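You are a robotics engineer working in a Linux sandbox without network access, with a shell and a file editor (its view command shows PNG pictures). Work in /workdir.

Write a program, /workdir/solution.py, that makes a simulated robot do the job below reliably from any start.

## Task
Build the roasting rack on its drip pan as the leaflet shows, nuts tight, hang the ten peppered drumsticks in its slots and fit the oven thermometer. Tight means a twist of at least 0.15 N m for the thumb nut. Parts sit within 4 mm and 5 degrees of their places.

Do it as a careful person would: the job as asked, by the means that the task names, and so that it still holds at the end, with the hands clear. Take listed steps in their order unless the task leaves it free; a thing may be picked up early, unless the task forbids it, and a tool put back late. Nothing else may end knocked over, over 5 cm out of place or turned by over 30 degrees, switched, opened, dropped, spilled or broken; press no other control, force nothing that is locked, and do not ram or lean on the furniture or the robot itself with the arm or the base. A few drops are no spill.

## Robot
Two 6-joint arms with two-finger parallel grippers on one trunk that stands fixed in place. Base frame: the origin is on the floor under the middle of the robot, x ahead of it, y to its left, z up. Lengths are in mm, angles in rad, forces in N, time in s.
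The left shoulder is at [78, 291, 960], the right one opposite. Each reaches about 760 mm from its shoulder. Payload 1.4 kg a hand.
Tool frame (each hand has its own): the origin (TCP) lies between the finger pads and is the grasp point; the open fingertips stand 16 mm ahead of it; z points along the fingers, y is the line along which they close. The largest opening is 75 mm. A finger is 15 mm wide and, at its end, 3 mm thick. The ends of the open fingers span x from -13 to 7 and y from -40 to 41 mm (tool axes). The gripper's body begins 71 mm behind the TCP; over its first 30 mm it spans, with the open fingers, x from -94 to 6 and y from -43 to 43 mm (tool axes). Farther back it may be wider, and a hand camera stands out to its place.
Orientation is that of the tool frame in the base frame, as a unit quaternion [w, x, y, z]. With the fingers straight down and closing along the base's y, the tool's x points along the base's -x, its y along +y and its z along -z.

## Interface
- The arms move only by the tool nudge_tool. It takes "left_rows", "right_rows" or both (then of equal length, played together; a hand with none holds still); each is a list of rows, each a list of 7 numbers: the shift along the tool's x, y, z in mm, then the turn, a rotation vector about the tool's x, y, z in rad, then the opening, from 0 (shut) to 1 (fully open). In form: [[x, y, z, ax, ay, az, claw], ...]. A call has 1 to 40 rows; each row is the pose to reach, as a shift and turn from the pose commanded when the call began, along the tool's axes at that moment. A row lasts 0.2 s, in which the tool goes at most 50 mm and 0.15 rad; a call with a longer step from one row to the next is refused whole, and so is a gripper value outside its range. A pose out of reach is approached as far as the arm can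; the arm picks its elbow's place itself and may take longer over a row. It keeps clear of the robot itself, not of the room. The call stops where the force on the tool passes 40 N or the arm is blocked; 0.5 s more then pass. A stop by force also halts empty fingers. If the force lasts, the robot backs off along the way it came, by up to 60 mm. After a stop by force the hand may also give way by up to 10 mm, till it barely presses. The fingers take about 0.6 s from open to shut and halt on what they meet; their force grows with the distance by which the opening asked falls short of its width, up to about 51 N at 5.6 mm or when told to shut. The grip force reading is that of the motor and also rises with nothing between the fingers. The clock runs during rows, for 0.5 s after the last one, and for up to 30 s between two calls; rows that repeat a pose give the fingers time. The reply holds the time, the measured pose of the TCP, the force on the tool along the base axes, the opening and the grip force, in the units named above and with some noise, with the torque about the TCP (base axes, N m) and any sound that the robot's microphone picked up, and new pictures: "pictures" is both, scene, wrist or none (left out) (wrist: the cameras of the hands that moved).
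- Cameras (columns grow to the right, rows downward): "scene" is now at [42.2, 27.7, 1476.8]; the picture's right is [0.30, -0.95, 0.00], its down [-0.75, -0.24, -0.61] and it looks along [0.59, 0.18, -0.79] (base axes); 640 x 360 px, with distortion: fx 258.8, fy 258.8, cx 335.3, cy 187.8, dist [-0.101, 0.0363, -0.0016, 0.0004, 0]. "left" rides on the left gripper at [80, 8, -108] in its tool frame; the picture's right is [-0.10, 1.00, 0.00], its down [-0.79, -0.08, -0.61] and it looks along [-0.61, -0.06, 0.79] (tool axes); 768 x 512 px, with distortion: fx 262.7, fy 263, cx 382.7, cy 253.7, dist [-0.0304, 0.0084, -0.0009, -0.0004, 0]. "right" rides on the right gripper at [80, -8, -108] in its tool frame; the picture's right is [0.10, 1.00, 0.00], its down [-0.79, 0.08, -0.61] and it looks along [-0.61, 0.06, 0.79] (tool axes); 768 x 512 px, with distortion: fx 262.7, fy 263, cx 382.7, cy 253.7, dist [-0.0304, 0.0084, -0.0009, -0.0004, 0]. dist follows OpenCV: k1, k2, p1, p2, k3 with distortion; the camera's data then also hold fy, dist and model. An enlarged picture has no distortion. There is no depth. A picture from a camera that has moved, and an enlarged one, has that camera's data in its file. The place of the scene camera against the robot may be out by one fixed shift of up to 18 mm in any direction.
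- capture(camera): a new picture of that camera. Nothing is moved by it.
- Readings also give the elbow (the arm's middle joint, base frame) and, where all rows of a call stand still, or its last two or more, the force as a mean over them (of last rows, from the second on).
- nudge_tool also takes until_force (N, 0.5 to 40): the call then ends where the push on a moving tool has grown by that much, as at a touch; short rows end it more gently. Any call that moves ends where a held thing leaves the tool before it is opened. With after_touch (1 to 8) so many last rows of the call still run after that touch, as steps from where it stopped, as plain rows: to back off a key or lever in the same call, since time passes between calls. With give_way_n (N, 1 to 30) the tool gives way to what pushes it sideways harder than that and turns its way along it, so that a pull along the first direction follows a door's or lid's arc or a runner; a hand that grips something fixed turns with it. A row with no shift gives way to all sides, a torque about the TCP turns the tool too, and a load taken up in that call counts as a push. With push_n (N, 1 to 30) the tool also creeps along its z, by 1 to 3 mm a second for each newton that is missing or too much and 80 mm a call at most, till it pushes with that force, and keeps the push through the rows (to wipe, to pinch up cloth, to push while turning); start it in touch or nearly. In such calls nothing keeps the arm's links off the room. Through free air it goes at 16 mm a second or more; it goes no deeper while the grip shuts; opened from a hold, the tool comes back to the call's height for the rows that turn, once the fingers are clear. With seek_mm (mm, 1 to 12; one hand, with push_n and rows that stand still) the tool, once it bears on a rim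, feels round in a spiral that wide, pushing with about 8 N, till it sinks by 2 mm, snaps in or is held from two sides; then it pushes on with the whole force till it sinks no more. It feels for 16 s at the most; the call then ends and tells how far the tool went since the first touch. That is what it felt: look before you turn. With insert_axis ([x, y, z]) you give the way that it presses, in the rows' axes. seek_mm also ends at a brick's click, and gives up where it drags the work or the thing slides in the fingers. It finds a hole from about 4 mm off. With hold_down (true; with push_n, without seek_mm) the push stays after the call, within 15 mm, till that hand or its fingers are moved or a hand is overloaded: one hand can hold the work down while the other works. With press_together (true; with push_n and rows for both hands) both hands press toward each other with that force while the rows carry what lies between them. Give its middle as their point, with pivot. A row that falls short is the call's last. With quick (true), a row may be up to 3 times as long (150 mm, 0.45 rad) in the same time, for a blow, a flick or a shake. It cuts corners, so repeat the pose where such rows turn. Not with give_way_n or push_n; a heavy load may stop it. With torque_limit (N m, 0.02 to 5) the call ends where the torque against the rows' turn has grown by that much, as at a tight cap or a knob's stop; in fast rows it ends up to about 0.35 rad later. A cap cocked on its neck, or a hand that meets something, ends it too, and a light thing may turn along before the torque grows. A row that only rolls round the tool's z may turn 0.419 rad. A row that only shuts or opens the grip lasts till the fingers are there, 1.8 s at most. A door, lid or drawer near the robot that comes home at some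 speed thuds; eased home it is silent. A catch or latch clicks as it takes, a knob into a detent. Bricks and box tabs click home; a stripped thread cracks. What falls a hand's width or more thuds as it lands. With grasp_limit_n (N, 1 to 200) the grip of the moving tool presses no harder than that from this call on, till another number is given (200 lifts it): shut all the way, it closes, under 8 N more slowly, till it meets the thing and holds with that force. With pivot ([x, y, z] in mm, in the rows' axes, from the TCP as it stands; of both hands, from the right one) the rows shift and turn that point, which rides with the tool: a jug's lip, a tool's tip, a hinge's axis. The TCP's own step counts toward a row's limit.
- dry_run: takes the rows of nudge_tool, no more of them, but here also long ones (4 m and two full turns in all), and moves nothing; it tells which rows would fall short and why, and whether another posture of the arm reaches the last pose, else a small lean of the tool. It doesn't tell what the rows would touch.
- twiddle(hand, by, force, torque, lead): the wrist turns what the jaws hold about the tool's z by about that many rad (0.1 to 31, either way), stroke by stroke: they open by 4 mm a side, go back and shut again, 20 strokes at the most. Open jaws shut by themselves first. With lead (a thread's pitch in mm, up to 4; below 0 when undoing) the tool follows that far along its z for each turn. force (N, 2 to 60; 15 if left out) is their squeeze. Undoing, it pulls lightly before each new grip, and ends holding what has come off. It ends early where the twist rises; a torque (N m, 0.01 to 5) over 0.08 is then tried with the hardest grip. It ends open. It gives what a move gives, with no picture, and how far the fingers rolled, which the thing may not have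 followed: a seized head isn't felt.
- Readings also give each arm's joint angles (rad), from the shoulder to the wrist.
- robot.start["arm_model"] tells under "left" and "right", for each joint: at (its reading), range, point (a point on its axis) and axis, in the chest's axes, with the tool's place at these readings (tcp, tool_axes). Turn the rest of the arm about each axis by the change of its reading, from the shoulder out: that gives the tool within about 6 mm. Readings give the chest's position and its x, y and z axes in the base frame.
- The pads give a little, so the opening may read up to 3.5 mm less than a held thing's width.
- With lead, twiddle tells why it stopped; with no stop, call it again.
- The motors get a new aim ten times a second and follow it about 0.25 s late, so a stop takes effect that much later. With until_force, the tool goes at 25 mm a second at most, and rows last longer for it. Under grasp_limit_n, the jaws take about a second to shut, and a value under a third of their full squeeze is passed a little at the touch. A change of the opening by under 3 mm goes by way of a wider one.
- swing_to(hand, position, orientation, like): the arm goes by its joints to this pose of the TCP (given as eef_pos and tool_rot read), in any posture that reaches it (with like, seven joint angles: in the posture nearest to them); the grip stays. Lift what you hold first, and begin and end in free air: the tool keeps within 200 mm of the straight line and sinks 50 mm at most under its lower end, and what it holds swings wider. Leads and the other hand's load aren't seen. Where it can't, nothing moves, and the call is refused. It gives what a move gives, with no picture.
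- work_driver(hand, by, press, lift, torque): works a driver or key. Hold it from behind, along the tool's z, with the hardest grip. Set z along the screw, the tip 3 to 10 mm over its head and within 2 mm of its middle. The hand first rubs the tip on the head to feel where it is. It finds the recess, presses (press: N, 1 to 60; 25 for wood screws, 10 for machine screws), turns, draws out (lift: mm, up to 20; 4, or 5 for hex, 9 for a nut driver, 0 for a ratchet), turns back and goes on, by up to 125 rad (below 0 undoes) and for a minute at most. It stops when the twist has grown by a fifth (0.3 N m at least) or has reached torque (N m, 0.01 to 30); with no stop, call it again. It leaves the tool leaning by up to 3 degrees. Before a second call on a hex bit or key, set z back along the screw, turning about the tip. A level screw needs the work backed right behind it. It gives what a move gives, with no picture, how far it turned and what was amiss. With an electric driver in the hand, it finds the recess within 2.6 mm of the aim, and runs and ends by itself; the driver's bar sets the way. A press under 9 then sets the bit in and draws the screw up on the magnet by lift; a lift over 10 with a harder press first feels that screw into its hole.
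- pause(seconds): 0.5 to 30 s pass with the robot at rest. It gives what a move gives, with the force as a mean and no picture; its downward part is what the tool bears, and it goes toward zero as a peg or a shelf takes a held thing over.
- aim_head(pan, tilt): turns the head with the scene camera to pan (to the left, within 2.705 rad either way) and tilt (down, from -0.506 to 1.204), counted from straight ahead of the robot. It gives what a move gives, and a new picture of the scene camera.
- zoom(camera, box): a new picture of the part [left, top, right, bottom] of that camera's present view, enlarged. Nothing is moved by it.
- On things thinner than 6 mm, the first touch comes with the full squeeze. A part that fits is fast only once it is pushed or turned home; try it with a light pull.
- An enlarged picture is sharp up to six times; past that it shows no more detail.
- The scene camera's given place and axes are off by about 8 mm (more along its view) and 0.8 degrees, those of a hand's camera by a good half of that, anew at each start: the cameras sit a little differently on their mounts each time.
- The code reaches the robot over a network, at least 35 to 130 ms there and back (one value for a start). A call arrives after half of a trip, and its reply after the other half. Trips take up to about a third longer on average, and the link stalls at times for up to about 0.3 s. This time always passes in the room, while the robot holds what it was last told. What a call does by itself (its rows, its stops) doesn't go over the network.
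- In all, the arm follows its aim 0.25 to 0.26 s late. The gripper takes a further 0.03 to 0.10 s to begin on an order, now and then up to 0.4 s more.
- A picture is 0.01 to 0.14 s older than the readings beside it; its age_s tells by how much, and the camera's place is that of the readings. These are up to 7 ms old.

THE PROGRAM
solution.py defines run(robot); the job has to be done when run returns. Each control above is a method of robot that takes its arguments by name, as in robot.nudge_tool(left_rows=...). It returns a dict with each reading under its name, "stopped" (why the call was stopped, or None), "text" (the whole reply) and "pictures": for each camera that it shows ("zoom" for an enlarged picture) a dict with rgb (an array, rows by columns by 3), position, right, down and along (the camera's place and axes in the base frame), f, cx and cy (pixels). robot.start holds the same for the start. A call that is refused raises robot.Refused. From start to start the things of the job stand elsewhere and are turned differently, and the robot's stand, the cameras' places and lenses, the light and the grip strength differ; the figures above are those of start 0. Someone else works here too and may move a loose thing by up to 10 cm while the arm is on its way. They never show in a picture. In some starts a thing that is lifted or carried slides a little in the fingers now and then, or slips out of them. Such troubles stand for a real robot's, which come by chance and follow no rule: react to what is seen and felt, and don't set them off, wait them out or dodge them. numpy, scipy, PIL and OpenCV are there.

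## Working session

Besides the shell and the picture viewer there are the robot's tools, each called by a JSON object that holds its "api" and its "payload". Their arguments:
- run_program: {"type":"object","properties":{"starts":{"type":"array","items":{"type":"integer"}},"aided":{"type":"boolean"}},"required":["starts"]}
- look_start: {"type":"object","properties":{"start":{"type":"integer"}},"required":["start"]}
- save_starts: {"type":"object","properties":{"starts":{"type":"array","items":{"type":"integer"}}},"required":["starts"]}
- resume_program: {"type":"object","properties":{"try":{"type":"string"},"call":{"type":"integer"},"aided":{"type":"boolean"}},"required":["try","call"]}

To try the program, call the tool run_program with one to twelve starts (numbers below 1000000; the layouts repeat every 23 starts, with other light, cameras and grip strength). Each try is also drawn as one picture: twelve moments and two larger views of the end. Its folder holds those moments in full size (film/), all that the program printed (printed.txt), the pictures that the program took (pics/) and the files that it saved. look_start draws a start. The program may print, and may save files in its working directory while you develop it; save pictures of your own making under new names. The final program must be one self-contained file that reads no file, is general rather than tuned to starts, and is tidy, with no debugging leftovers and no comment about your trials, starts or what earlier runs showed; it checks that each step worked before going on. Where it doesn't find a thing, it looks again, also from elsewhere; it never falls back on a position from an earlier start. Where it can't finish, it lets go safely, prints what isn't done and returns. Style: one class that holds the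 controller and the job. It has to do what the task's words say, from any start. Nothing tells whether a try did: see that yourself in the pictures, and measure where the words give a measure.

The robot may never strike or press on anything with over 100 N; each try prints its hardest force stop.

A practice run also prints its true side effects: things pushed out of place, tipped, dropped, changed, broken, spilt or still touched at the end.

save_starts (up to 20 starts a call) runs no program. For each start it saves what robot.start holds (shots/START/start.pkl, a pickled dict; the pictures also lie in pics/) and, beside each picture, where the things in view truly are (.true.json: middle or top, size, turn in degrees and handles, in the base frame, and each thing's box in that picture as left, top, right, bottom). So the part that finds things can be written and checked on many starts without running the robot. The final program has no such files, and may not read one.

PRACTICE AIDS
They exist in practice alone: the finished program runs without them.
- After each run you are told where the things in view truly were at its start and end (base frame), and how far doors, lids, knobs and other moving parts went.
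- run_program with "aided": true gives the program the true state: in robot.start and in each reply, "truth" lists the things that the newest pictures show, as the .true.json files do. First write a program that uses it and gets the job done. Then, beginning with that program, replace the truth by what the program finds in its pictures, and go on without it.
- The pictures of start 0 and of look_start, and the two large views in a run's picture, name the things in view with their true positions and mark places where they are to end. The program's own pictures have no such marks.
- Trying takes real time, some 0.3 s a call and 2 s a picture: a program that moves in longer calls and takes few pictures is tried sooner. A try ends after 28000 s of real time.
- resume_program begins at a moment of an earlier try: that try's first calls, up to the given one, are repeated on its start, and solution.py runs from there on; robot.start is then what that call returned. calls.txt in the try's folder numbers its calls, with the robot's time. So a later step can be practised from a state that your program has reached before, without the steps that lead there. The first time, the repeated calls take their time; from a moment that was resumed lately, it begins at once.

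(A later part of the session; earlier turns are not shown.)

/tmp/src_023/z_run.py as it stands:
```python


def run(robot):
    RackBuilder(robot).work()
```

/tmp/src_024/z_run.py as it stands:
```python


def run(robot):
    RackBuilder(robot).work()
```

```bash
cd /workdir/src; cat c_parts.py
```

```text
# The parts. Each has its z axis along its length, pointing up once it is fitted.

def leg_edges(eye, step):
    corners = np.array([[1, 1], [-1, 1], [-1, -1], [1, -1]]) * LEG_HALF
    edges = [line_edges((*corner, 0), (*corner, LEG_LENGTH), int(30 / step) + 2) for corner in corners
             if ((eye[:2] - corner) * corner > 0).any()]
    for z, shows in ((0, eye[2] < 0), (LEG_LENGTH, eye[2] > LEG_LENGTH)):
        end = rectangle_edges((0, 0, z), (LEG_HALF, LEG_HALF), step)
        edges.append(end[faces(eye, end) | shows])
    tip = LEG_LENGTH + STUD_LENGTH
    stud = turned_edges(((LEG_LENGTH + 2, 2.9), (tip, 2.9)), eye, step, ((tip, 2.9),))
    return np.vstack(edges + [stud])


def turned_edges(profile, eye, step, rings):
    """What shows from the eye of a turned shape: the outline of its (height, radius) profile, and these rings."""
    heights, radii = np.array(profile, float).T
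    edges = [np.zeros((0, 6))] + [ring_edges((0, 0, z), radius, int(6 * radius / step) + 4) for z, radius in rings]
    for (low, inner), (high, outer) in zip(profile, profile[1:]):
        cosine = (inner + (eye[2] - low) * (outer - inner) / max(high - low, 1e-3)) / max(np.hypot(*eye[:2]), 1e-3)
        if high - low > 1 and abs(cosine) < 1:
            for angle in np.arctan2(eye[1], eye[0]) + np.array([-1, 1]) * np.arccos(cosine):
                outward = np.array([np.cos(angle), np.sin(angle), 0])
                edges.append(line_edges(inner * outward + low * UP, outer * outward + high * UP, int((high - low) / step) + 1))
    edges = np.vstack(edges)
    sight = eye - edges[:, :3]
    passed = edges[:, None, :3] + (sight / np.linalg.norm(sight, axis=1)[:, None])[:, None] * np.geomspace(1.5, 110, 22)[:, None]
    width = np.interp(passed[..., 2], heights, radii, left=0, right=0)
    hidden = (np.hypot(passed[..., 0], passed[..., 1]) < width - 0.3) & (passed[..., 2] < heights[-1] - 0.1)
    edges = edges[~hidden.any(1)]
    # Edges that fall together in the picture count once.
    across = unit(np.cross(eye, UP + 1e-3))
    cells = edges[:, :3] @ np.c_[across, np.cross(across, unit(eye))] // (0.8 * step)
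    return edges[np.unique(cells @ [1, 1000], return_index=True)[1]]


def turned(profile, rings, flatness=1.0):
    """The outline function of a turned shape, which may be flattened along its x axis."""
    sizes = np.array([flatness, 1, 1])
    return lambda eye, step: turned_edges(profile, eye / sizes, step, rings) * np.tile(sizes, 2)


def plate_edges(eye, step):
    outline = plate_outline(3 * step)
    boss = turned_edges(((0, BOSS_RADIUS), (BOSS_HEIGHT, BOSS_RADIUS)), eye, step, ((BOSS_HEIGHT, BOSS_RADIUS),))
    return np.vstack([outline[~faces(eye, outline)], boss] + [ring_edges((*corner, 0), 4, 10) for corner in CORNERS])


def socket_edges(eye, step):
    return np.vstack([rectangle_edges((0, 0, 0), (half, half), step) for half in (10.5, 6.6)])


def best_guess(random, sight, tips, misses):
    """The change of a part's place that is most likely to let its tips in, after they were stopped at these offsets.

    The place is least sure along the line of sight."""
    if not misses:
        return np.zeros(6)
    along = unit(sight * [1, 1, 0])
    spread = np.array([np.r_[1.0 * along, 0, 0, 0], np.r_[0.65 * np.cross(UP, along), 0, 0, 0], [0, 0, 0, 0, 0, 0.003]])
    changes = random.normal(size=(1500, 3)) * random.choice([1, 1, 2.2], (1500, 1)) @ spread
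    offsets = changes[:, None, :2] + changes[:, None, 5:] * np.cross(UP, tips)[:, :2]

    def chances(tried):
        return 0.85 * np.exp(-np.linalg.norm(offsets - tried[:, None], axis=-1).max(-1) ** 4)

    return changes[np.argmax(chances(offsets[:300]) @ np.prod(1 - chances(np.array(misses)), 0))]


def grey(colour):
    return (colour[..., 1] > 0.85 * colour[..., 0]) & (colour[..., 2] > 0.85 * colour[..., 1])


def pale(colour):
    bright = colour[..., 1] > 0.6 * np.percentile(colour[..., 1], 99)
    return bright & (colour[..., 1] > 0.75 * colour[..., 0]) & (colour[..., 2] > 0.73 * colour[..., 1])


def red(colour):
    return (colour[..., 1] < 0.75 * colour[..., 0]) & (colour[..., 2] > 0.8 * colour[..., 1])


def holds_on(solids, grips, spins=(0,)):
    """Ways to hold a part, as tool poses in its frame, in runs of leans from 0 to 350 degrees.

    A grip is: which solid, the height on the axis, the width there, how far ahead of the TCP it lies, a cost,
    and the degrees by which the jaws are tilted toward the part's axis, if they are. Shut hard, jaws that are
    aslant square the part up."""
    rows, about, lean = grid(np.arange(len(grips)), np.array(spins) * DEG, np.arange(0, 360, 10) * DEG)
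    solid, height, width, depth, cost, tilt = np.array([(*grip, 0)[:6] for grip in grips], float)[rows].T
    takes, tools = (frame(height[:, None] * UP, spin(0, each * DEG) @ pointing(about, lean)) @ frame(-depth[:, None] * UP)
                    for each in (tilt, np.round(tilt / 90) * 90))
    for k, tool in enumerate(takes):
        balls = gripper_balls("left", width[k] + 3)
        others = [box(frame((0, 0, z)), half, radius) for j, (z, half, radius) in enumerate(solids) if j != solid[k]]
        own = [box(frame((0, 0, z)), half, radius) for z, half, radius in solids]
        centres = placed(tool, balls[:, :3])
        gaps = np.where(balls[:, 2] < -60, distances(centres, own) - 4, distances(centres, others)) - balls[:, 3]
        cost[k] += np.inf if gaps.min() < 2 else 0
    return Record(takes=takes, tools=tools, heights=height, widths=width, costs=cost)


def planned(part, hold, tool, end, place, final):
    """A move: a part is taken at a tool pose and brought, at another, to a place. The holds of both hands are counted through."""
    holds = part.kind.holds
    hand, hold = divmod(hold, len(holds.costs))
    return Record(part=part, hand=HANDS[hand], height=holds.heights[hold], width=holds.widths[hold],
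                  tool=tool, end=end, place=place, final=final)


def end_on(kind, holds):
    """Whether a hand's camera sees a part, at these poses in the tool frame, along its axis, so that its tilt does not show."""
    return np.abs(unit(placed(inverse(holds), [CAMERA_PLACE])[..., 0, :] - kind.middle * UP)[..., 2]) > 0.89


def kind_of(name, solids, grips=((0, 0, 0, 0, 0),), spins=(0,), **traits):
    usual = dict(count=1, alike=24, landmark=0, squeeze=200, lift=40, depth=16, hover=16, tries=5, tolerance=4, on_top=True, plain=0.33,
                 distinct=0.33, roll_cost=0, end_on_cost=10)
    return Record(name=name, solids=solids, holds=holds_on(solids, grips, spins), **{**usual, **traits})


# outline: its edges as seen from a place. solids: swollen boxes (height of the middle, half sizes, swelling).
# tint: a colour that makes up the share 'tinted' within reach of the height 'middle' on its axis; busy: the reach
# within which it shows edges. rests: the tilts, in degrees, at which it can lie, with the height of that middle and
# the headings that look different; wobble: how far off such a tilt it may be. alike: into how many like sectors a
# turn about its axis falls. landmark: one in how many of its edges helps to place a camera while it is loose.
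# squeeze and lift: the force and the height with which it is picked up. roll_cost, end_on_cost: the harm of a hold
# with jaws that are not level, and of one in which the hand's camera sees it end on while it is fitted.
# depth: how far it slips into its place; mouth: the edges of what it slips into or over; hover: the gap from which
# it is lined up, so many tries at the most. doubt: the spread of its pose once it is in its place; tolerance: how far off that it may be seen;
# on_top: whether only what shows of it over the plate counts there; plain, distinct: the least score with which it shows there, and loose.
LEG = kind_of("leg", count=4, outline=leg_edges, solids=((75, (6, 6, 75), 0.5), (156, (0, 0, 7), 2)),
              tint=grey, middle=148, reach=6, tinted=0.2, busy=5, landmark=1,
              rests=((90, 6, range(0, 360, 5)),), wobble=0.008, alike=4,
              grips=((0, 115, 12, 6, 0), (0, 100, 12, 11, 0.5), (0, 85, 12, 11, 1)), weight=0.15, lift=72,
              depth=SOCKET_TOP - PAN_FLOOR, mouth=socket_edges, hover=38, doubt=(2, 2, 3, 0.008, 0.008, 0.02), tolerance=7,
              on_top=False, plain=0.17)
# The hand's camera has to see a held leg's foot.
LEG.holds.costs += np.clip(np.arccos(unit(inverse(LEG.holds.tools)[:, :3, 3] - CAMERA_PLACE) @ CAMERA_AXIS) / DEG - 34, 0, 6) ** 2 / 4
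PLATE = kind_of("plate", outline=plate_edges, solids=((-1.5, (156, 68, 0), 2), (12, (0, 0, 4), 12)),
                tint=grey, middle=0, reach=60, tinted=0.75, busy=8, landmark=1,
                rests=((0, 14, range(0, 180, 3)),), wobble=0.008, alike=2,
                grips=((1, 16, 24, 6, 0),), spins=range(0, 180, 45), weight=0.8, end_on_cost=0, doubt=(0.7, 0.7, 2, 0.012, 0.012, 0.005))
NUT = kind_of("nut", count=4, solids=((7.5, (4, 4, 0), 8),),
              outline=turned(((0, 7.9), (5.6, 7.9), (5.6, 11.9), (14, 11.9), (14.8, 11)), ((0, 3.25), (0, 7.9), (5.7, 11.9), (14.8, 10.95), (14.8, 3.25))),
              middle=10, rests=((0, 10, [0]), (90, 12, range(0, 360, 20)), (180, 5, [0]), (57.5, 12.2, range(0, 360, 15))), wobble=0.04,
              grips=((0, 10, 24, 9, 0), (0, 10, 24, 11.5, 1.2), (0, 10, 24, 14, 3), (0, 7.5, 15, 9, 4, 90), (0, 7.5, 15, 9, 4, -90)),
              weight=0.03, depth=6.7, mouth=turned(((-13, 2.85), (-1, 2.85), (0, 2.2)), ((-13, 4), (0, 2.2))),
              doubt=(0.7, 0.7, 3, 0.003, 0.003, 0.01))
DRUMSTICK = kind_of("drumstick", count=10,
                    outline=turned(((-114, 8), (-108, 16.7), (-98, 21.4), (-86, 23.4), (-74, 22.2), (-62, 18.7), (-48, 14), (-34, 9.5),
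                                    (-22, 7.4), (-8, 6.9), (-1, 7), (0, 11), (3.5, 14.2), (11.7, 14.2), (16, 10.5)),
                                   ((-114, 8), (0, 11), (16, 10.5)), 0.855),
                    solids=((8, (4, 4, 0), 9), (-20, (0, 0, 16), 7), (-55, (0, 0, 5), 15), (-86, (0, 0, 5), 22)),
                    tint=pale, middle=-80, reach=12, tinted=0.5, busy=16, landmark=5,
                    rests=((93, 18.5, range(0, 360, 6)), (0, 34, [0])), wobble=0.008,
                    grips=[(0, KNUCKLE, 28, 8, 0)] + [(3, -84, 48 + abs(tilt) / 4, 4, 14 + abs(tilt) / 9, tilt) for tilt in (0, 18, -18, 36, -36)],
                    weight=0.1, squeeze=4.5, lift=6, roll_cost=60,
                    doubt=(2, 7, 0.4, 0.012, 0.012, 0.25), tolerance=2.8, plain=0.27)
# A drumstick has least far to swing in the fingers if its thick end lies on the camera's side.
DRUMSTICK.holds.costs += 8 * (DRUMSTICK.holds.tools[:, 2, 0] > 0) * (DRUMSTICK.holds.heights == KNUCKLE)
THERMOMETER = kind_of("thermometer", solids=((33, (0, 0, 31), 2.5), (73, (13, 13, 0), 7)),
                      outline=turned(((0, 0.5), (4, 2), (66, 2), (68, 22), (79.2, 22)), ((68, 22), (79.2, 22), (80.3, 19.7))),
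                      tint=grey, middle=73, reach=22, tinted=0.05, busy=14, distinct=0.39,
                      rests=((72, 23, range(0, 360, 8)), (90, 22, range(0, 360, 8)), (180, 7, [0]), (63, 28, range(0, 360, 8)),
                             (160, 13, range(0, 360, 30))), wobble=0.05,
                      grips=((1, 74, 44, 6, 0), (1, 74, 44, 12, 0.8), (0, 55, 4, 12, 2), (0, 45, 4, 9, 0.5), (0, 25, 4, 9, 1),
                             (0, 8, 4, 11, 3), *((0, abs(tilt) - 3, 4, 13, abs(tilt) / 3, tilt) for tilt in (-28, -21, 21, 28))),
                      weight=0.04, lift=80,
                      depth=STEM_LENGTH, mouth=turned(((-BOSS_HEIGHT, BOSS_RADIUS), (0, BOSS_RADIUS)), ((0, BOSS_RADIUS), (0, 2.6))),
                      hover=14, tries=3, end_on_cost=3, doubt=(0.8, 0.8, 2.5, 0.02, 0.02, 0.01))
POST = kind_of("post", outline=turned(((0, 12), (70, 12)), ((70, 12), (70, 3.5))), solids=((32, (3, 3, 28), 10),),
               tint=red, middle=68, reach=8, tinted=0.3, busy=8, landmark=3, rests=((0, 68, [0]),), wobble=0.005)

# Where a leg can stand: in the holders moulded on the mat, and in the pan's sockets.
HOLDERS, SOCKETS = frame(np.array(grid((-35, 30), (-335, -400), [MAT_TOP])).T), frame(np.c_[CORNERS, np.full(4, PAN_FLOOR)])
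# The leaflet's steps: each part with its place on the pan.
STEPS = ([(LEG, socket) for socket in SOCKETS] + [(PLATE, frame((0, 0, PLATE_TOP)))]
         + [(NUT, frame((*corner, PLATE_TOP))) for corner in CORNERS]
         + [(DRUMSTICK, frame((x, y, PLATE_TOP), spin(2, np.pi / 2))) for y in (SLOT_SEAT, -SLOT_SEAT) for x in SLOTS]
         + [(THERMOMETER, frame((0, 0, PLATE_TOP + BOSS_HEIGHT - STEM_LENGTH)))])


def part_at(kind, pose, fitted=False):
    return Record(kind=kind, pose=pose, fitted=fitted, tight=False, allowance=0)


def resting_spread(kind):
    return np.diag([3.5, 3.5, {"nut": 2.5, "drumstick": 0.5}.get(kind.name, 1), kind.wobble, kind.wobble, 0.07]) ** 2


def part_edges(kind, pose, eye, step):
    return edges_at(pose, kind.outline(placed(inverse(pose), [eye])[0], step))


def part_boxes(kind, pose):
    return [box(pose @ frame((0, 0, z)), half, radius) for z, half, radius in kind.solids]


def part_balls(kind, pose):
    balls = []
    for z, half, radius in kind.solids:
        slim = max(half[:2]) < 8
        spans = [np.zeros(1) if slim and axis < 2 else np.linspace(-size, size, int(np.ceil(size / (6 if slim else 14))) + 1)
                 for axis, size in enumerate(half)]
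        centres = placed(pose, np.array(grid(*spans)).T + z * UP)
        balls.append(np.c_[centres, np.full(len(centres), radius + slim * 1.2 * half[0])])
    return np.vstack(balls)


def surroundings(kind, pose, margin):
    """Points that enclose a part, with a margin."""
    balls = part_balls(kind, pose)
    return (balls[:, None, :3] + np.vstack([np.eye(3), -np.eye(3)]) * (balls[:, None, 3:] + margin)).reshape(-1, 3)


def knuckle_of(poses):
    return poses[..., :3, 3] + KNUCKLE * poses[..., :3, 2]


def hanging(knuckles, across):
    """The poses of drumsticks that swing down from their knuckles about these axes."""
    forward = unit(np.cross(across, UP))
    axes = np.stack([forward, across, np.cross(forward, across)], -1)
    return frame(knuckles - KNUCKLE * axes[..., 2], axes)


def swung(view, pose):
    """A held drumstick's pose in the tool frame, swung and shifted between the pads to where the view shows it."""
    swing, aside, slip = grid(np.arange(-48, 49, 3) * DEG, np.arange(-12, 13, 3) * DEG, np.arange(-6, 7, 3))
    knuckles = knuckle_of(pose) + slip[:, None] * np.cross((0, 1, 0), CAMERA_AXIS)
    poses = frame(knuckles, spin(0, aside) @ spin(1, swing) @ pose[:3, :3]) @ frame(-KNUCKLE * UP)
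    scores = pose_scores(view, edge_field(view.soft, 2.5), DRUMSTICK, poses)
    return poses[np.argmax(scores - 0.06 * np.hypot(swing, 2 * aside) - 0.004 * np.abs(slip))]


def knuckle_holds(knuckles, headings, leans):
    return frame(knuckles, pointing(headings, leans)) @ frame((0, 0, -8))


def nut_holds(nut, headings, lean):
    """Tool poses round an upright nut, at which the fingertips stay just above its underside."""
    return frame(nut[:3, 3] + (5 + 7 * np.cos(lean) + 8 * np.sin(lean)) * UP, pointing(headings, lean)) @ frame((2, 0, -9))


def middle_of(kind, poses):
    return poses[..., :3, 3] + kind.middle * poses[..., :3, 2]


def posed(kind, middles, axes):
    return frame(middles - kind.middle * axes[..., 2], axes)


def moved_about_middle(kind, pose, change):
    return posed(kind, middle_of(kind, pose) + change[..., :3], turn(change[..., 3:]) @ pose[..., :3, :3])


def rested(kind, pose):
    """The pose, tilted about its middle to the nearest way of resting."""
    tilt = np.arccos(np.clip(pose[2, 2], -1, 1))
    nearest = min((rest[0] * DEG for rest in kind.rests), key=lambda rest: abs(rest - tilt))
    return moved_about_middle(kind, pose, np.r_[0, 0, 0, (nearest - tilt) * unit(np.cross(UP, pose[:3, 2]))])


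def pose_scores(view, field, kind, poses, step=5):
    """How well the part, at each of these poses, explains edges in the view."""
    eyes = ((view.pose[:3, 3] - poses[:, :3, 3])[:, None] @ poses[:, :3, :3])[:, 0]
    sectors = np.round(5 * eyes / np.linalg.norm(eyes, axis=1)[:, None]) @ [1, 16, 256]
    scores = np.zeros(len(poses))
    for sector in np.unique(sectors):
        group = sectors == sector
        scores[group] = edge_scores(view, field, edges_at(poses[group], kind.outline(eyes[group].mean(0), step)))
    return scores


def fit_part(views, kind, pose, spread, boxes=(), reaches=(5, 3, 2)):
    """Fits a part's pose, of which the spread is given about its middle, to its edges in the views."""
    outlines = {}
    for view in views:
        edges = kind.outline(placed(inverse(pose), [view.pose[:3, 3]])[0], 2.5)
        outlines[id(view)] = edges[in_sight(view.pose[:3, 3], placed(pose, edges[:, :3]), boxes)]
    fit = fit_edges(views, lambda change, view: edges_at(moved_about_middle(kind, pose, change), outlines[id(view)]), spread, reaches)
    fit.pose = moved_about_middle(kind, pose, fit.values)
    return fit


def apart(kind, poses, scores, gap, most):
    """The best poses, no two of which are alike."""
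    ends = np.hstack([middle_of(kind, poses), 30 * poses[:, :3, 2]])
    chosen, scores = [], scores.copy()
    while len(chosen) < most and scores.max(initial=-1) > 0:
        chosen.append(np.argmax(scores))
        scores[np.linalg.norm(ends - ends[chosen[-1]], axis=1) < gap] = -1
    return poses[chosen]


def search(view, kind, spots, random, most):
    """Parts that rest at any of these spots on the ground, as fits, the best first."""
    if not len(spots):
        return []
    scale = view.focal / np.median(np.linalg.norm(spots - view.pose[:3, 3], axis=1))
    if kind is NUT:
        return search_nuts(view, spots, scale, random, most + 2)
    field, shown = edge_field(view.soft, max(1, 0.9 * scale)), view.mask == 0
    tinted = cv2.GaussianBlur((kind.tint(view.soft + 4) & shown).astype(np.float32), (0, 0), kind.reach * scale / 2)
    busy = cv2.GaussianBlur(np.linalg.norm(field, axis=2) * shown, (0, 0), kind.busy * scale)
    likely = ((tinted > kind.tinted) & (busy > 0.03 + 0.5 / kind.busy) | (len(spots) < 600)).astype(np.uint8)
    poses = []
    for tilt, height, headings in kind.rests:
        pixels = project(view, spots + height * UP)
        middles = spots[(sample(likely, pixels) > 0) & in_view(view, pixels)] + height * UP
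        poses += [posed(kind, middles, spin(2, heading * DEG) @ spin(1, tilt * DEG)) for heading in headings]
    poses = np.concatenate(poses)
    if not len(poses):
        return []
    poses = apart(kind, poses, pose_scores(view, edge_field(view.soft, 2 * scale), kind, poses, 9), 14, 6 * most + 24)
    for size in (1, 0.5):
        tried = moved_about_middle(kind, poses[:, None], size * random.normal(size=(len(poses), 40, 6)) * [2, 2, 0, 0, 0, 0.05])
        scores = pose_scores(view, field, kind, tried.reshape(-1, 4, 4)).reshape(-1, 40)
        poses = tried[np.arange(len(poses)), scores.argmax(1)]
    fits = [fit_part([view], kind, pose, resting_spread(kind), (), (3, 2, 2)) for pose in apart(kind, poses, scores.max(1), 10, 2 * most + 6)]
    for fit in fits:
        fit.score = pose_scores(view, field, kind, fit.pose[None], 2.5)[0]
    return sorted(fits, key=lambda fit: -fit.score - 0.4 * fit.share)


def search_nuts(view, spots, scale, random, most):
    """The same for nuts, at a scale in pixels per mm. Each patch of brass is tried in every way of resting."""
    brass = cv2.GaussianBlur(np.clip(np.log((view.soft[..., 1] + 3) / (view.soft[..., 2] + 3)), 0.3, 1.3), (0, 0), 0.5 * scale)
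    rough, fine = edge_field(np.float32(40 * scale) * brass[..., None], scale), edge_field(view.soft * np.float32(max(1, scale / 3)), max(1, scale / 2))
    pixels = project(view, spots + 9 * UP)
    patches = sample(cv2.GaussianBlur(brass, (0, 0), 5 * scale) - cv2.GaussianBlur(brass, (0, 0), 14 * scale), pixels) * in_view(view, pixels)
    fits = []
    while len(fits) < most and patches.max() > 0.06:
        away = np.linalg.norm(pixels - pixels[patches.argmax()], axis=1) / scale
        near = spots[np.argsort(away)[:min(200, (away < 11).sum())]]
        poses = np.array([posed(NUT, near + height * UP, spin(2, heading * DEG) @ spin(1, tilt * DEG))
                          for tilt, height, headings in NUT.rests for heading in headings])
        for field, size in ((rough, 0.8), (fine, 0.4), (fine, 0)):
            scores = pose_scores(view, field, NUT, poses.reshape(-1, 4, 4), 2.5).reshape(poses.shape[:2])
            poses = poses[np.arange(len(poses)), scores.argmax(1)]
            poses = moved_about_middle(NUT, poses[:, None], size * random.normal(size=(len(poses), 60, 6)) * [2, 2, 0, 0, 0, 0.12])
        tried = [fit_part([view], NUT, pose, resting_spread(NUT)) for pose in poses[np.argsort(-scores.max(1))[:14], 0]]
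        for fit in tried:
            fit.score = pose_scores(view, fine, NUT, fit.pose[None], 2.5)[0] + patches.max() - 0.2
        fits.append(max(tried, key=lambda fit: fit.score + fit.share))
        patches[away < 17] = 0
    return sorted(fits, key=lambda fit: -fit.score)


def refit(view, kind, pose, spread, boxes, random):
    """Fits a part that should be near a pose, also if it is some way off."""
    fit = fit_part([view], kind, pose, spread, boxes)
    for stages in (((2, 3), (0.8, 2), (0.4, 1.2)), ((5, 5), (2, 3), (0.8, 2), (0.4, 1.2))):
        if fit.share < 0.85:
            changes = np.zeros((1, 6))
            for size, blur in stages:
                changes = changes[random.integers(len(changes), size=800)] + size * random.multivariate_normal(np.zeros(6), spread, 800)
                scores = pose_scores(view, edge_field(view.soft, blur * view.scale), kind, moved_about_middle(kind, pose, changes))
                changes = changes[np.argsort(-scores)[:20]]
            second = fit_part([view], kind, moved_about_middle(kind, pose, changes[0]), 2 * spread, boxes, (4, 3, 2))
            oddness = np.sqrt(changes[0] @ np.linalg.solve(spread, changes[0]))
            fit = second if second.share > fit.share + 0.04 + 0.018 * oddness else fit
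    return fit


def fit_in_place(view, kind, pose, boxes, random):
    """Fits a part that should be in its place on the rack; the fit also has a score of how plainly it shows."""
    eye, doubt = view.pose[:3, 3], np.array(kind.doubt)

    def shown(at):
        edges = part_edges(kind, at, eye, 2)
        return edges[in_sight(eye, edges[:, :3], boxes) & (edges[:, 2] > PLATE_TOP - 2 if kind.on_top else True)]

    edges, shifts = shown(pose), random.uniform(-3, 3, (1500, 3)) * doubt[:3]
    if len(edges) < 12:
        return Record(pose=pose, score=0)
    for blur in (1.4, 0.7):
        field = edge_field(view.soft, blur * view.scale)
        scores = edge_scores(view, field, edges_at(frame(shifts), edges[::len(edges) // 150 + 1])) - 0.003 * np.linalg.norm(shifts, axis=1)
        best = shifts[np.argsort(-scores)[:20]]
        shifts = best[random.integers(20, size=400)] + random.normal(size=(400, 3)) * np.minimum(doubt[:3] / 2, 1)
    fit = fit_part([view], kind, shifted(pose, best[0]), np.minimum(doubt, 2), boxes, (3, 2, 2))
    fit.score = edge_scores(view, field, shown(fit.pose)[None])[0]
    if kind is DRUMSTICK:
        # The knuckle is lighter than the plate between the slots.
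        spots = placed(fit.pose, ring_edges((0, 0, 14), 7, 24)[:, :3]), np.array(grid(pose[0, 3] + np.array([-27, 27]), pose[1, 3] * np.linspace(0.4, 1.3, 9), [PLATE_TOP])).T
        knuckle, plate = (np.median(sample(view.soft, project(view, each))[:, 1]) for each in spots)
        fit.score *= knuckle > 1.08 * plate
    return fit


def standing_leg(view, stand, play):
    """The pose of a leg at a stand, in which it can lean by so much; None if it does not show. Only its top is grey: its sides mirror."""
    edges = LEG.outline(placed(inverse(stand), [view.pose[:3, 3]])[0], 1.5)
    poses = stand @ frame(axes=turn(np.array(grid(*[np.arange(-play, play + 0.001, 0.004)] * 2, [0])).T))
    tops = placed(poses, np.array(grid((-4, 0, 4), (-4, 0, 4), [LEG_LENGTH])).T)
    poses = poses[grey(sample(view.soft, project(view, tops)) + 4).mean(1) > 0.75]
    on_top, field = edges[:, 2] > LEG_LENGTH - 1, edge_field(view.soft, 1)
    scores = sum(edge_scores(view, field, edges_at(poses, edges[some])) for some in (on_top, ~on_top & (edges[:, 2] > 35)))
    return poses[scores.argmax()] if scores.max(initial=0) > 0.5 else None


def lying_leg(view, pose):
    """A lying leg's pose, with the stud at the end where it shows; None unless it is grey all along and, but for the pan, not beside."""
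    along = placed(pose, np.linspace(8, LEG_LENGTH - 8, 16)[:, None] * UP) + 5 * UP
    flanks = (along[:, None] + np.array([[-18], [18]]) * np.cross(UP, pose[:3, 2])).reshape(-1, 3)
    inside, beside = (grey(sample(view.soft, project(view, each)) + 4) for each in (along, flanks))
    if inside.mean() < 0.75 or (beside & ~over_pan(flanks)).mean() > 0.3:
        return None
    shifts = frame(np.array(grid(np.arange(-1, 1.1), np.arange(-2, 2.1), np.arange(-3, 3.1))).T)
    both, scores = [pose, pose @ frame(LEG_LENGTH * UP, spin(0, np.pi))], []
    for each in both:
        edges = LEG.outline(placed(inverse(each), [view.pose[:3, 3]])[0], 1.5)
        scores.append(edge_scores(view, edge_field(view.soft, 1), edges_at(each @ shifts, edges[edges[:, 2] > LEG_LENGTH + 1])).max())
    return both[np.argmax(scores)]


def traced_to_foot(view, hold):
    """A held leg's pose, turned between the pads till its foot lies where its near face is first seen to end."""
    edges = part_edges(LEG, hold, view.pose[:3, 3], 0.6)
    across = (np.abs(edges[:, 4]) > 0.7) & (np.abs(edges[:, 1] - hold[1, 3]) < 4)
    foot = edges[across & (np.abs(placed(inverse(hold), edges[:, :3])[:, 2]) < 0.1), :3]
    if not len(foot):
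        return hold
    turns = frame((0, 0, 8), spin(1, np.arange(-0.13, 0.1, 0.002))) @ frame((0, 0, -8))
    colours = sample(view.soft, project(view, placed(turns, foot))).mean(1)
    steps = colours[9:-3] - colours[3:-9]
    sudden = np.flatnonzero(np.linalg.norm(2 * steps - colours[12:] + colours[:-12], axis=1) > 5.5)
    if not len(sudden):
        return hold
    return turns[6 + sudden[0] + np.argmax(np.linalg.norm(steps[sudden[0]:sudden[0] + 14], axis=1))] @ hold


def find_leaflet(view):
    """The pose of the leaflet, a grey card that leans back on the yellow wood behind the mat."""
    x, y, yaw = grid(np.arange(195, 300, 4), np.arange(-120, 121, 4), np.arange(-21, 22, 1.5) * DEG)
    poses = frame(np.c_[x, y, np.full(len(x), TABLE_TOP + 2)], spin(2, yaw) @ spin(1, -60 * DEG))
    field = edge_field(np.log(view.soft + 10) @ np.float32([[150], [0], [-150]]), 1.5)
    return poses[np.argmax(edge_scores(view, field, edges_at(poses, rectangle_edges((148, 0, 0), (148, 210), 30))))]


def finger_boxes(opening):
    """The fingers, in the tool frame."""
    return [block((back, side * (opening / 2 + 1) - (side < 0) * thick, low), (7, side * (opening / 2 + 1) + (side > 0) * thick, high))
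            for side in (-1, 1) for low, high, back, thick in ((0, 15, -12, 3), (-15, 0, -25, 6), (-40, -15, -45, 12))]


RACK = corners_of((-170, -95, PAN_FLOOR), (170, 95, PLATE_TOP + 20))
UNSEEN = ("ground", "pan", "leaflet", "robot", "unexplored")
FIXTURES = UNSEEN + ("holders", "sockets")
```

```bash
cd /workdir/dev; cat dbg.py; cat x11.py; cat mk.py
```

```text
import pickle, base64, zlib, time, traceback, os
np.set_printoptions(precision=1,suppress=True,linewidth=170)
LAY={0: [440, 495, 635, -286], 1: [440, 395, 609, -346], 2: [440, 495, 635, -196], 3: [440, 395, 619, -311], 4: [440, 445, 530, -255], 5: [490, 495, 289, -444], 6: [390, 395, 541, -346], 7: [390, 495, 269, -222], 8: [490, 395, 669, -457], 9: [490, 395, 657, -372], 10: [490, 345, 781, -470], 11: [490, 345, 324, -424], 12: [490, 295, 326, -383], 13: [490, 395, 496, -505], 14: [440, 345, 269, -382], 15: [490, 295, 571, -380], 16: [490, 345, 766, -437], 17: [490, 395, 683, -329], 18: [390, 445, 606, -130], 19: [490, 345, 670, -356], 20: [440, 395, 568, -503], 21: [490, 395, 338, -317], 22: [390, 445, 557, -348]}
LAST=['']
def _logged(f):
    def g(*a,**k):
        r=f(*a,**k); LAST[0]='%d %.2f'%(r.hits,r.share); return r
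    return g
fit_edges=_logged(fit_edges); refit=_logged(refit)
class TimeUp(BaseException): pass
class Debug(RackBuilder):
    cap=1e9; keeping=True
    def layout(s):
        k=np.array([v for nm in('plate','therm') for v in ([t['centre'] for t in s.truth if nm in t['name']]+[[np.nan]*3])[0][:2]])
        n=min(LAY,key=lambda n:np.nansum(np.abs(k-LAY[n]))); return n if np.nansum(np.abs(k-LAY[n]))<6 else -1
    def __init__(s,robot):
        s.n=0; s.t=0; s.tag=''; s.pending=[]; s.logf=open('log.txt','w'); os.makedirs('v',exist_ok=True); s.truth={}; s.true_pan=None
        if robot.start['t']<1:
            RackBuilder.__init__(s,robot)
            for t in s.truth:
                if 'plate' in t['name']: s.true_pan=np.array([t['centre'][0],t['centre'][1]-365,0])
        s.robot=robot; s.troubles=(Trouble,robot.Refused)
        for st in RESUME:
            st=pickle.loads(zlib.decompress(base64.b64decode(st)))
            if all(np.linalg.norm(st['arms'][h].read[:3,3]-robot.start[h+'_eef_pos'])<1.5 for h in HANDS) and abs(st['t']-robot.start['t'])<60:
                s.__dict__.update(st); s.note(robot.start); s.say('resumed at',s.n)
                for p in s.parts: p.kind=globals()[p.kind.upper()]
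                break
        else:
            assert not RESUME or robot.start['t']<1,'no state'
    def say(s,*a):
        print('[%d %.0fs]'%(s.n,s.t),*a,file=s.logf,flush=True)
    def note(s,r):
        s.t=r.get('t',s.t)
        if r.get('truth'): s.truth=r['truth']
        return RackBuilder.note(s,r)
    def call(s,control,**k):
        s.flush()
        if s.t>s.cap: raise TimeUp
        try: r=RackBuilder.call(s,control,**k)
        except s.robot.Refused as e: s.say('  REFUSED',control,str(e)[:200]); raise
        s.n+=1
        extra=[l[:230] for l in r['text'].split('\n') if l and not l.startswith(('t:','left_','right_','chest','head','left joints allow','right joints allow','picture','Picture'))]
        if control not in('capture','zoom','aim_head') and (r.get('stopped') or extra): s.say('  !',control,extra or r.get('stopped'))
        return r
    def keep(s,v,cam):
        if s.keeping: s.pending.append((v,cam,s.n,s.tag))
        return v
    def flush(s):
        for v,cam,n,tag in s.pending:
            d=dict(png=cv2.imencode('.jpg',v.image[...,::-1],[1,95])[1],focal=v.focal,centre=v.centre,pose=v.pose,cam=cam,tag=tag,t=s.t,gains=s.gains[cam],mask=None if v.mask is None else cv2.imencode('.png',v.mask)[1])
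            if cam in HANDS: a=s.arms[cam]; d.update(tool=s.tool(cam),width=a.width,hold=None if a.part is None else (a.part.kind.name,inverse(s.tool(cam))@s.held(cam)))
            d['parts']=[(p.kind.name,p.pose) for p in s.parts if p.pose is not None]; d['extra']=getattr(v,'extra',[])
            pickle.dump(d,open('v/%04d.pkl'%n,'wb'))
        s.pending=[]
    def mark(s,kind,pose):
        if s.pending: s.pending[-1][0].extra=getattr(s.pending[-1][0],'extra',[])+[(kind.name,pose)]
    def picture(s,c): return s.keep(RackBuilder.picture(s,c),c)
    def enlarged(s,c,*a,**k): return s.keep(RackBuilder.enlarged(s,c,*a,**k),c)
    def panorama(s,*a,**k): return s.keep(RackBuilder.panorama(s,*a,**k),'scene')
    def desc(s,k,p): return '%s t%.0f y%.0f'%(middle_of(k,p).round(1),np.arccos(np.clip(p[2,2],-1,1))/DEG,np.arctan2(p[1,2],p[0,2])/DEG)
    def hl(s,T): return 'h%d l%d r%d'%(heading_of(T)/DEG,np.arctan2(-T[2,0],-T[2,2])/DEG,np.arcsin(T[2,1])/DEG)
    def overview(s,kinds):
        RackBuilder.overview(s,kinds)
        for k in kinds: s.say('stock',k.name,' '.join(s.desc(k,p.pose) for p in s.known(k)))
    def take_stock(s,view,kind,spots):
        m=s.missing(kind); RackBuilder.take_stock(s,view,kind,spots)
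        if m!=s.missing(kind) and view.image.shape[1]==768: s.say('  hand found',kind.name,s.desc(kind,s.parts[-1].pose))
    def balance(s,c,v): RackBuilder.balance(s,c,v); s.say('gains',c,(s.gains[c]*100).round())
    def follow_pan(s,m): RackBuilder.follow_pan(s,m); p=inverse(s.mat); s.say('PAN',m[:2,3],'%.2f'%(turn_of(m[:3,:3])[2]/DEG),'total',p[:2,3],'%.2f'%(turn_of(p[:3,:3])[2]/DEG))
    def face(s,p): return s.keep(RackBuilder.face(s,p),'scene')
    def reclaim(s,k,g): s.say('  reclaim?'); RackBuilder.reclaim(s,k,g)
    def aim_hand(s,p,*a):
        h=RackBuilder.aim_hand(s,p,*a); s.say('  aim_hand',np.round(p),h); return h
    def fit(s,kind,place):
        s.tag=kind.name; s.say('STEP',kind.name,place[:3,3]); RackBuilder.fit(s,kind,place)
    def reach_for(s,move):
        part=move.part
        s.say('PICK',move.hand,part.kind.name,s.desc(part.kind,part.pose),'at',move.height,'d%.0f'%np.linalg.norm(placed(part.pose,[move.height*UP])[0]-move.tool[:3,3]),s.hl(move.tool),'->',move.place[:3,3].round(),'t%d'%(np.arccos(np.clip(move.place[2,2],-1,1))/DEG),s.hl(move.end))
        return RackBuilder.reach_for(s,move)
    def pick_up(s,move): RackBuilder.pick_up(s,move); s.rep(move.hand,'  picked')
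    def close_look(s,hand,part):
        r=RackBuilder.close_look(s,hand,part); s.say('  close',r,s.desc(part.kind,part.pose)); return r
    def check_hold(s,hand,*a,**k):
        h=inverse(s.tool(hand))@s.held(hand); v=RackBuilder.check_hold(s,hand,*a,**k); p=s.arms[hand].hold; d=difference(p,h); kind=s.arms[hand].part.kind
        s.mark(kind,s.tool(hand)@p); s.say('  hold',LAST[0],d[:3],d[3:]/DEG,'w',s.arms[hand].width,'tilt %.1f'%(np.arccos(np.clip((s.tool(hand)@p)[2,2],-1,1))/DEG)); return v
    def straightened(s,hand,goal,tool):
        r=RackBuilder.straightened(s,hand,goal,tool); s.say('  straight',s.hl(tool),'->',s.hl(r),'askew %.1f'%(np.arccos(min(1,(r@s.arms[hand].hold)[2,2]))/DEG),'kn',knuckle_of(s.arms[hand].hold)); return r
    def plumb(s,hand,tool,a,b,*r,**k):
        A=s.arms[hand]; pt=A.hold[:,3]; p0=((s.tool(hand)-tool)@pt)[:3]
        RackBuilder.plumb(s,hand,tool,a,b,*r,**k)
        if b<a: s.say('  plumb %.0f>%.0f'%(a,b),'aim',(tool@pt)[:2],'from',p0,'to',((s.tool(hand)-tool)@pt)[:3],'F',A.force.round())
    def sight_mouth(s,hand,view,place):
        p=RackBuilder.sight_mouth(s,hand,view,place); s.say('  mouth',LAST[0],(p-place)[:3,3])
        if s.pending: s.pending[-1][0].extra=[('mouth '+s.arms[hand].part.kind.name,p)]
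        return p
    def true(s,name,near=None):
        out=[(placed(s.mat,[np.array(t['centre'])-s.true_pan])[0].round(1).tolist(),t['yaw'],t['tilt']) for t in s.truth if name in t['name']] if s.true_pan is not None else []
        return out if near is None else sorted(out,key=lambda o:np.linalg.norm(o[0]-near))[:1]
    def sight_plate(s,hand,view):
        pose=s.held(hand); r=RackBuilder.sight_plate(s,hand,view); p=s.held(hand); d=difference(p,pose); s.mark(PLATE,p)
        s.say('  plate',LAST[0],p[:3,3],(turn_of(p[:3,:3])/DEG*100).round()/100,'moved',d[:3],d[3:]/DEG,'top %.1f'%(r[:,2].max()-923)); return r
    def sight_fitted(s,part,camera,view):
        f=RackBuilder.sight_fitted(s,part,camera,view); s.mark(part.kind,f.pose); d=difference(f.pose,part.pose)
        s.say('  fitted',part.kind.name,camera,'%.2f'%f.score,f.pose[:3,3],'off',d[:3],d[3:]/DEG,'TRUE',s.true(part.kind.name,part.pose[:3,3])); return f
    def learn_errors(s,hand,slopes,fit):
        T=s.tool(hand); RackBuilder.learn_errors(s,hand,slopes,fit); d=difference(s.tool(hand),T)
        s.say('  look',hand,fit.hits,'%.2f'%fit.share,d[:3],d[3:]/DEG)
    def look(s,hand,*a,**k):
        v=RackBuilder.look(s,hand,*a,**k)
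        if not v.matched: s.say('  look',hand,'UNMATCHED')
        return v
    def settle(s,hand,goal,tol,tips=((0,0,10),),**k):
        n=s.n; RackBuilder.settle(s,hand,goal,tol,tips,**k)
        if tol and s.n-n>1: s.say('  settle',s.n-n,(placed(s.tool(hand),tips)-placed(goal,tips))[0])
    def recover(s):
        tb=traceback.format_exc().split('\n'); s.say('RECOVER',tb[-2],[l.split(', in ')[-1] for l in tb if ', in ' in l]); RackBuilder.recover(s)
    def stroke_plan(s,nut,seat):
        p=RackBuilder.stroke_plan(s,nut,seat); s.say('  strokes',p.hand,'lean %d from %d span %d'%(p.lean/DEG,p.first/DEG,(p.first-p.last)/DEG)); return p
    def run_down(s,plan,nut):
        s.rounds=[]; z=nut.pose[2,3]
        try: RackBuilder.run_down(s,plan,nut)
        finally: s.say('  run %.1f>%.1f'%(z,nut.pose[2,3]),len(s.rounds)//2,' | '.join(s.rounds[::2][:2]+s.rounds[::2][-5:]))
    def test_stroke(s,plan,nut,idle=None):
        s.rounds=[]; r=RackBuilder.test_stroke(s,plan,nut,idle); s.say('  test','idle' if idle is None else (r[-1]-idle[len(r)-1]).round(2),'z %.2f'%(nut.pose[2,3]-PLATE_TOP),'drift',plan.drift[:2],' | '.join(s.rounds[:-1])); return r
    def draw_aside(s,move):
        RackBuilder.draw_aside(s,move); s.say('  drawn to',s.desc(DRUMSTICK,move.part.pose))
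    def go_round(s,plan,start,end,step,**k):
        RackBuilder.go_round(s,plan,start,end,step,**k); a=s.arms[plan.hand]; tool=s.tool(plan.hand)
        aside=np.linalg.norm((tool - nut_holds(shifted(plan.seat,plan.drift), heading_of(tool), plan.lean))[:2] @ [-2, 0, 9, 1])
        s.rounds.append('T%d l%.0f a%.0f w%.0f'%(a.torque[2]*100,(heading_of(tool)-end+np.pi)%(2*np.pi)/DEG-180,aside,a.width))
    def rep(s,hand,tag,goal=None):
        a=s.arms[hand]; T=s.tool(hand); d=None if goal is None else difference(T,goal)
        s.say(tag,hand,T[:3,3],*(() if goal is None else ('off',d[:3],d[3:]/DEG)),'F',a.force,'w',a.width)
    def checkpoint(s,name):
        s.call('pause',seconds=0.5)
        st={k:v for k,v in s.__dict__.items() if k not in('robot','logf','pending','truth','troubles','cap')}
        for p in s.parts: p.kind=p.kind.name
        blob=pickle.dumps(st)
        for p in s.parts: p.kind=globals()[p.kind.upper()]
        open('cp_%s.txt'%name,'w').write(base64.b64encode(zlib.compress(blob)).decode()); s.say('CHECKPOINT',name,s.n)
    def steps(s,steps):
        for kind,place in steps:
            if not s.done(kind,place): s.insist(s.fit,kind,place)
def run(robot):
    t0=time.time(); s=Debug(robot)
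    try: experiment(s)
    except TimeUp: s.say('TIME UP')
    except Exception:
        s.say(traceback.format_exc()); print(traceback.format_exc()[-300:])
    s.flush(); s.say('END real %.0f cpu %.0f'%(time.time()-t0,time.process_time()))
def experiment(s):
    s.say('layout',s.layout()); s.cap=3700
    fit=s.fit; made=set()
    def fit_with_checkpoints(kind,goal):
        name={'nut':'plate','drumstick':'nuts','thermometer':'hung'}.get(kind.name)
        if name and name not in made: made.add(name); s.__dict__.pop('fit'); s.checkpoint(name); s.fit=fit_with_checkpoints
        fit(kind,goal)
    s.fit=fit_with_checkpoints
    try: s.work()
    finally:
        s.cap=1e9; s.face(RACK); s.say('FINAL',s.true('drum'),s.true('therm'),s.true('nut'),s.true('leg'),s.true('plate')); print([k.name for k,g in STEPS if not s.done(k,g)])
import sys,glob
src=''.join(open(f).read() for f in sorted(glob.glob('/workdir/src/[a-y]_*.py')))
if len(sys.argv)==1: out=src+open('/workdir/src/z_run.py').read()
else:
    st=[open(f).read() for p in sys.argv[2:] for f in glob.glob('/workdir/runs/'+p)]
    out=src+'RESUME=%r\n'%st+open('/workdir/dev/dbg.py').read()+open('/workdir/dev/'+sys.argv[1]).read()
compile(out,'solution.py','exec'); open('/workdir/solution.py','w').write(out)
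import time; print(time.strftime('%H:%M'),len(out.split('\n')),'lines')
```

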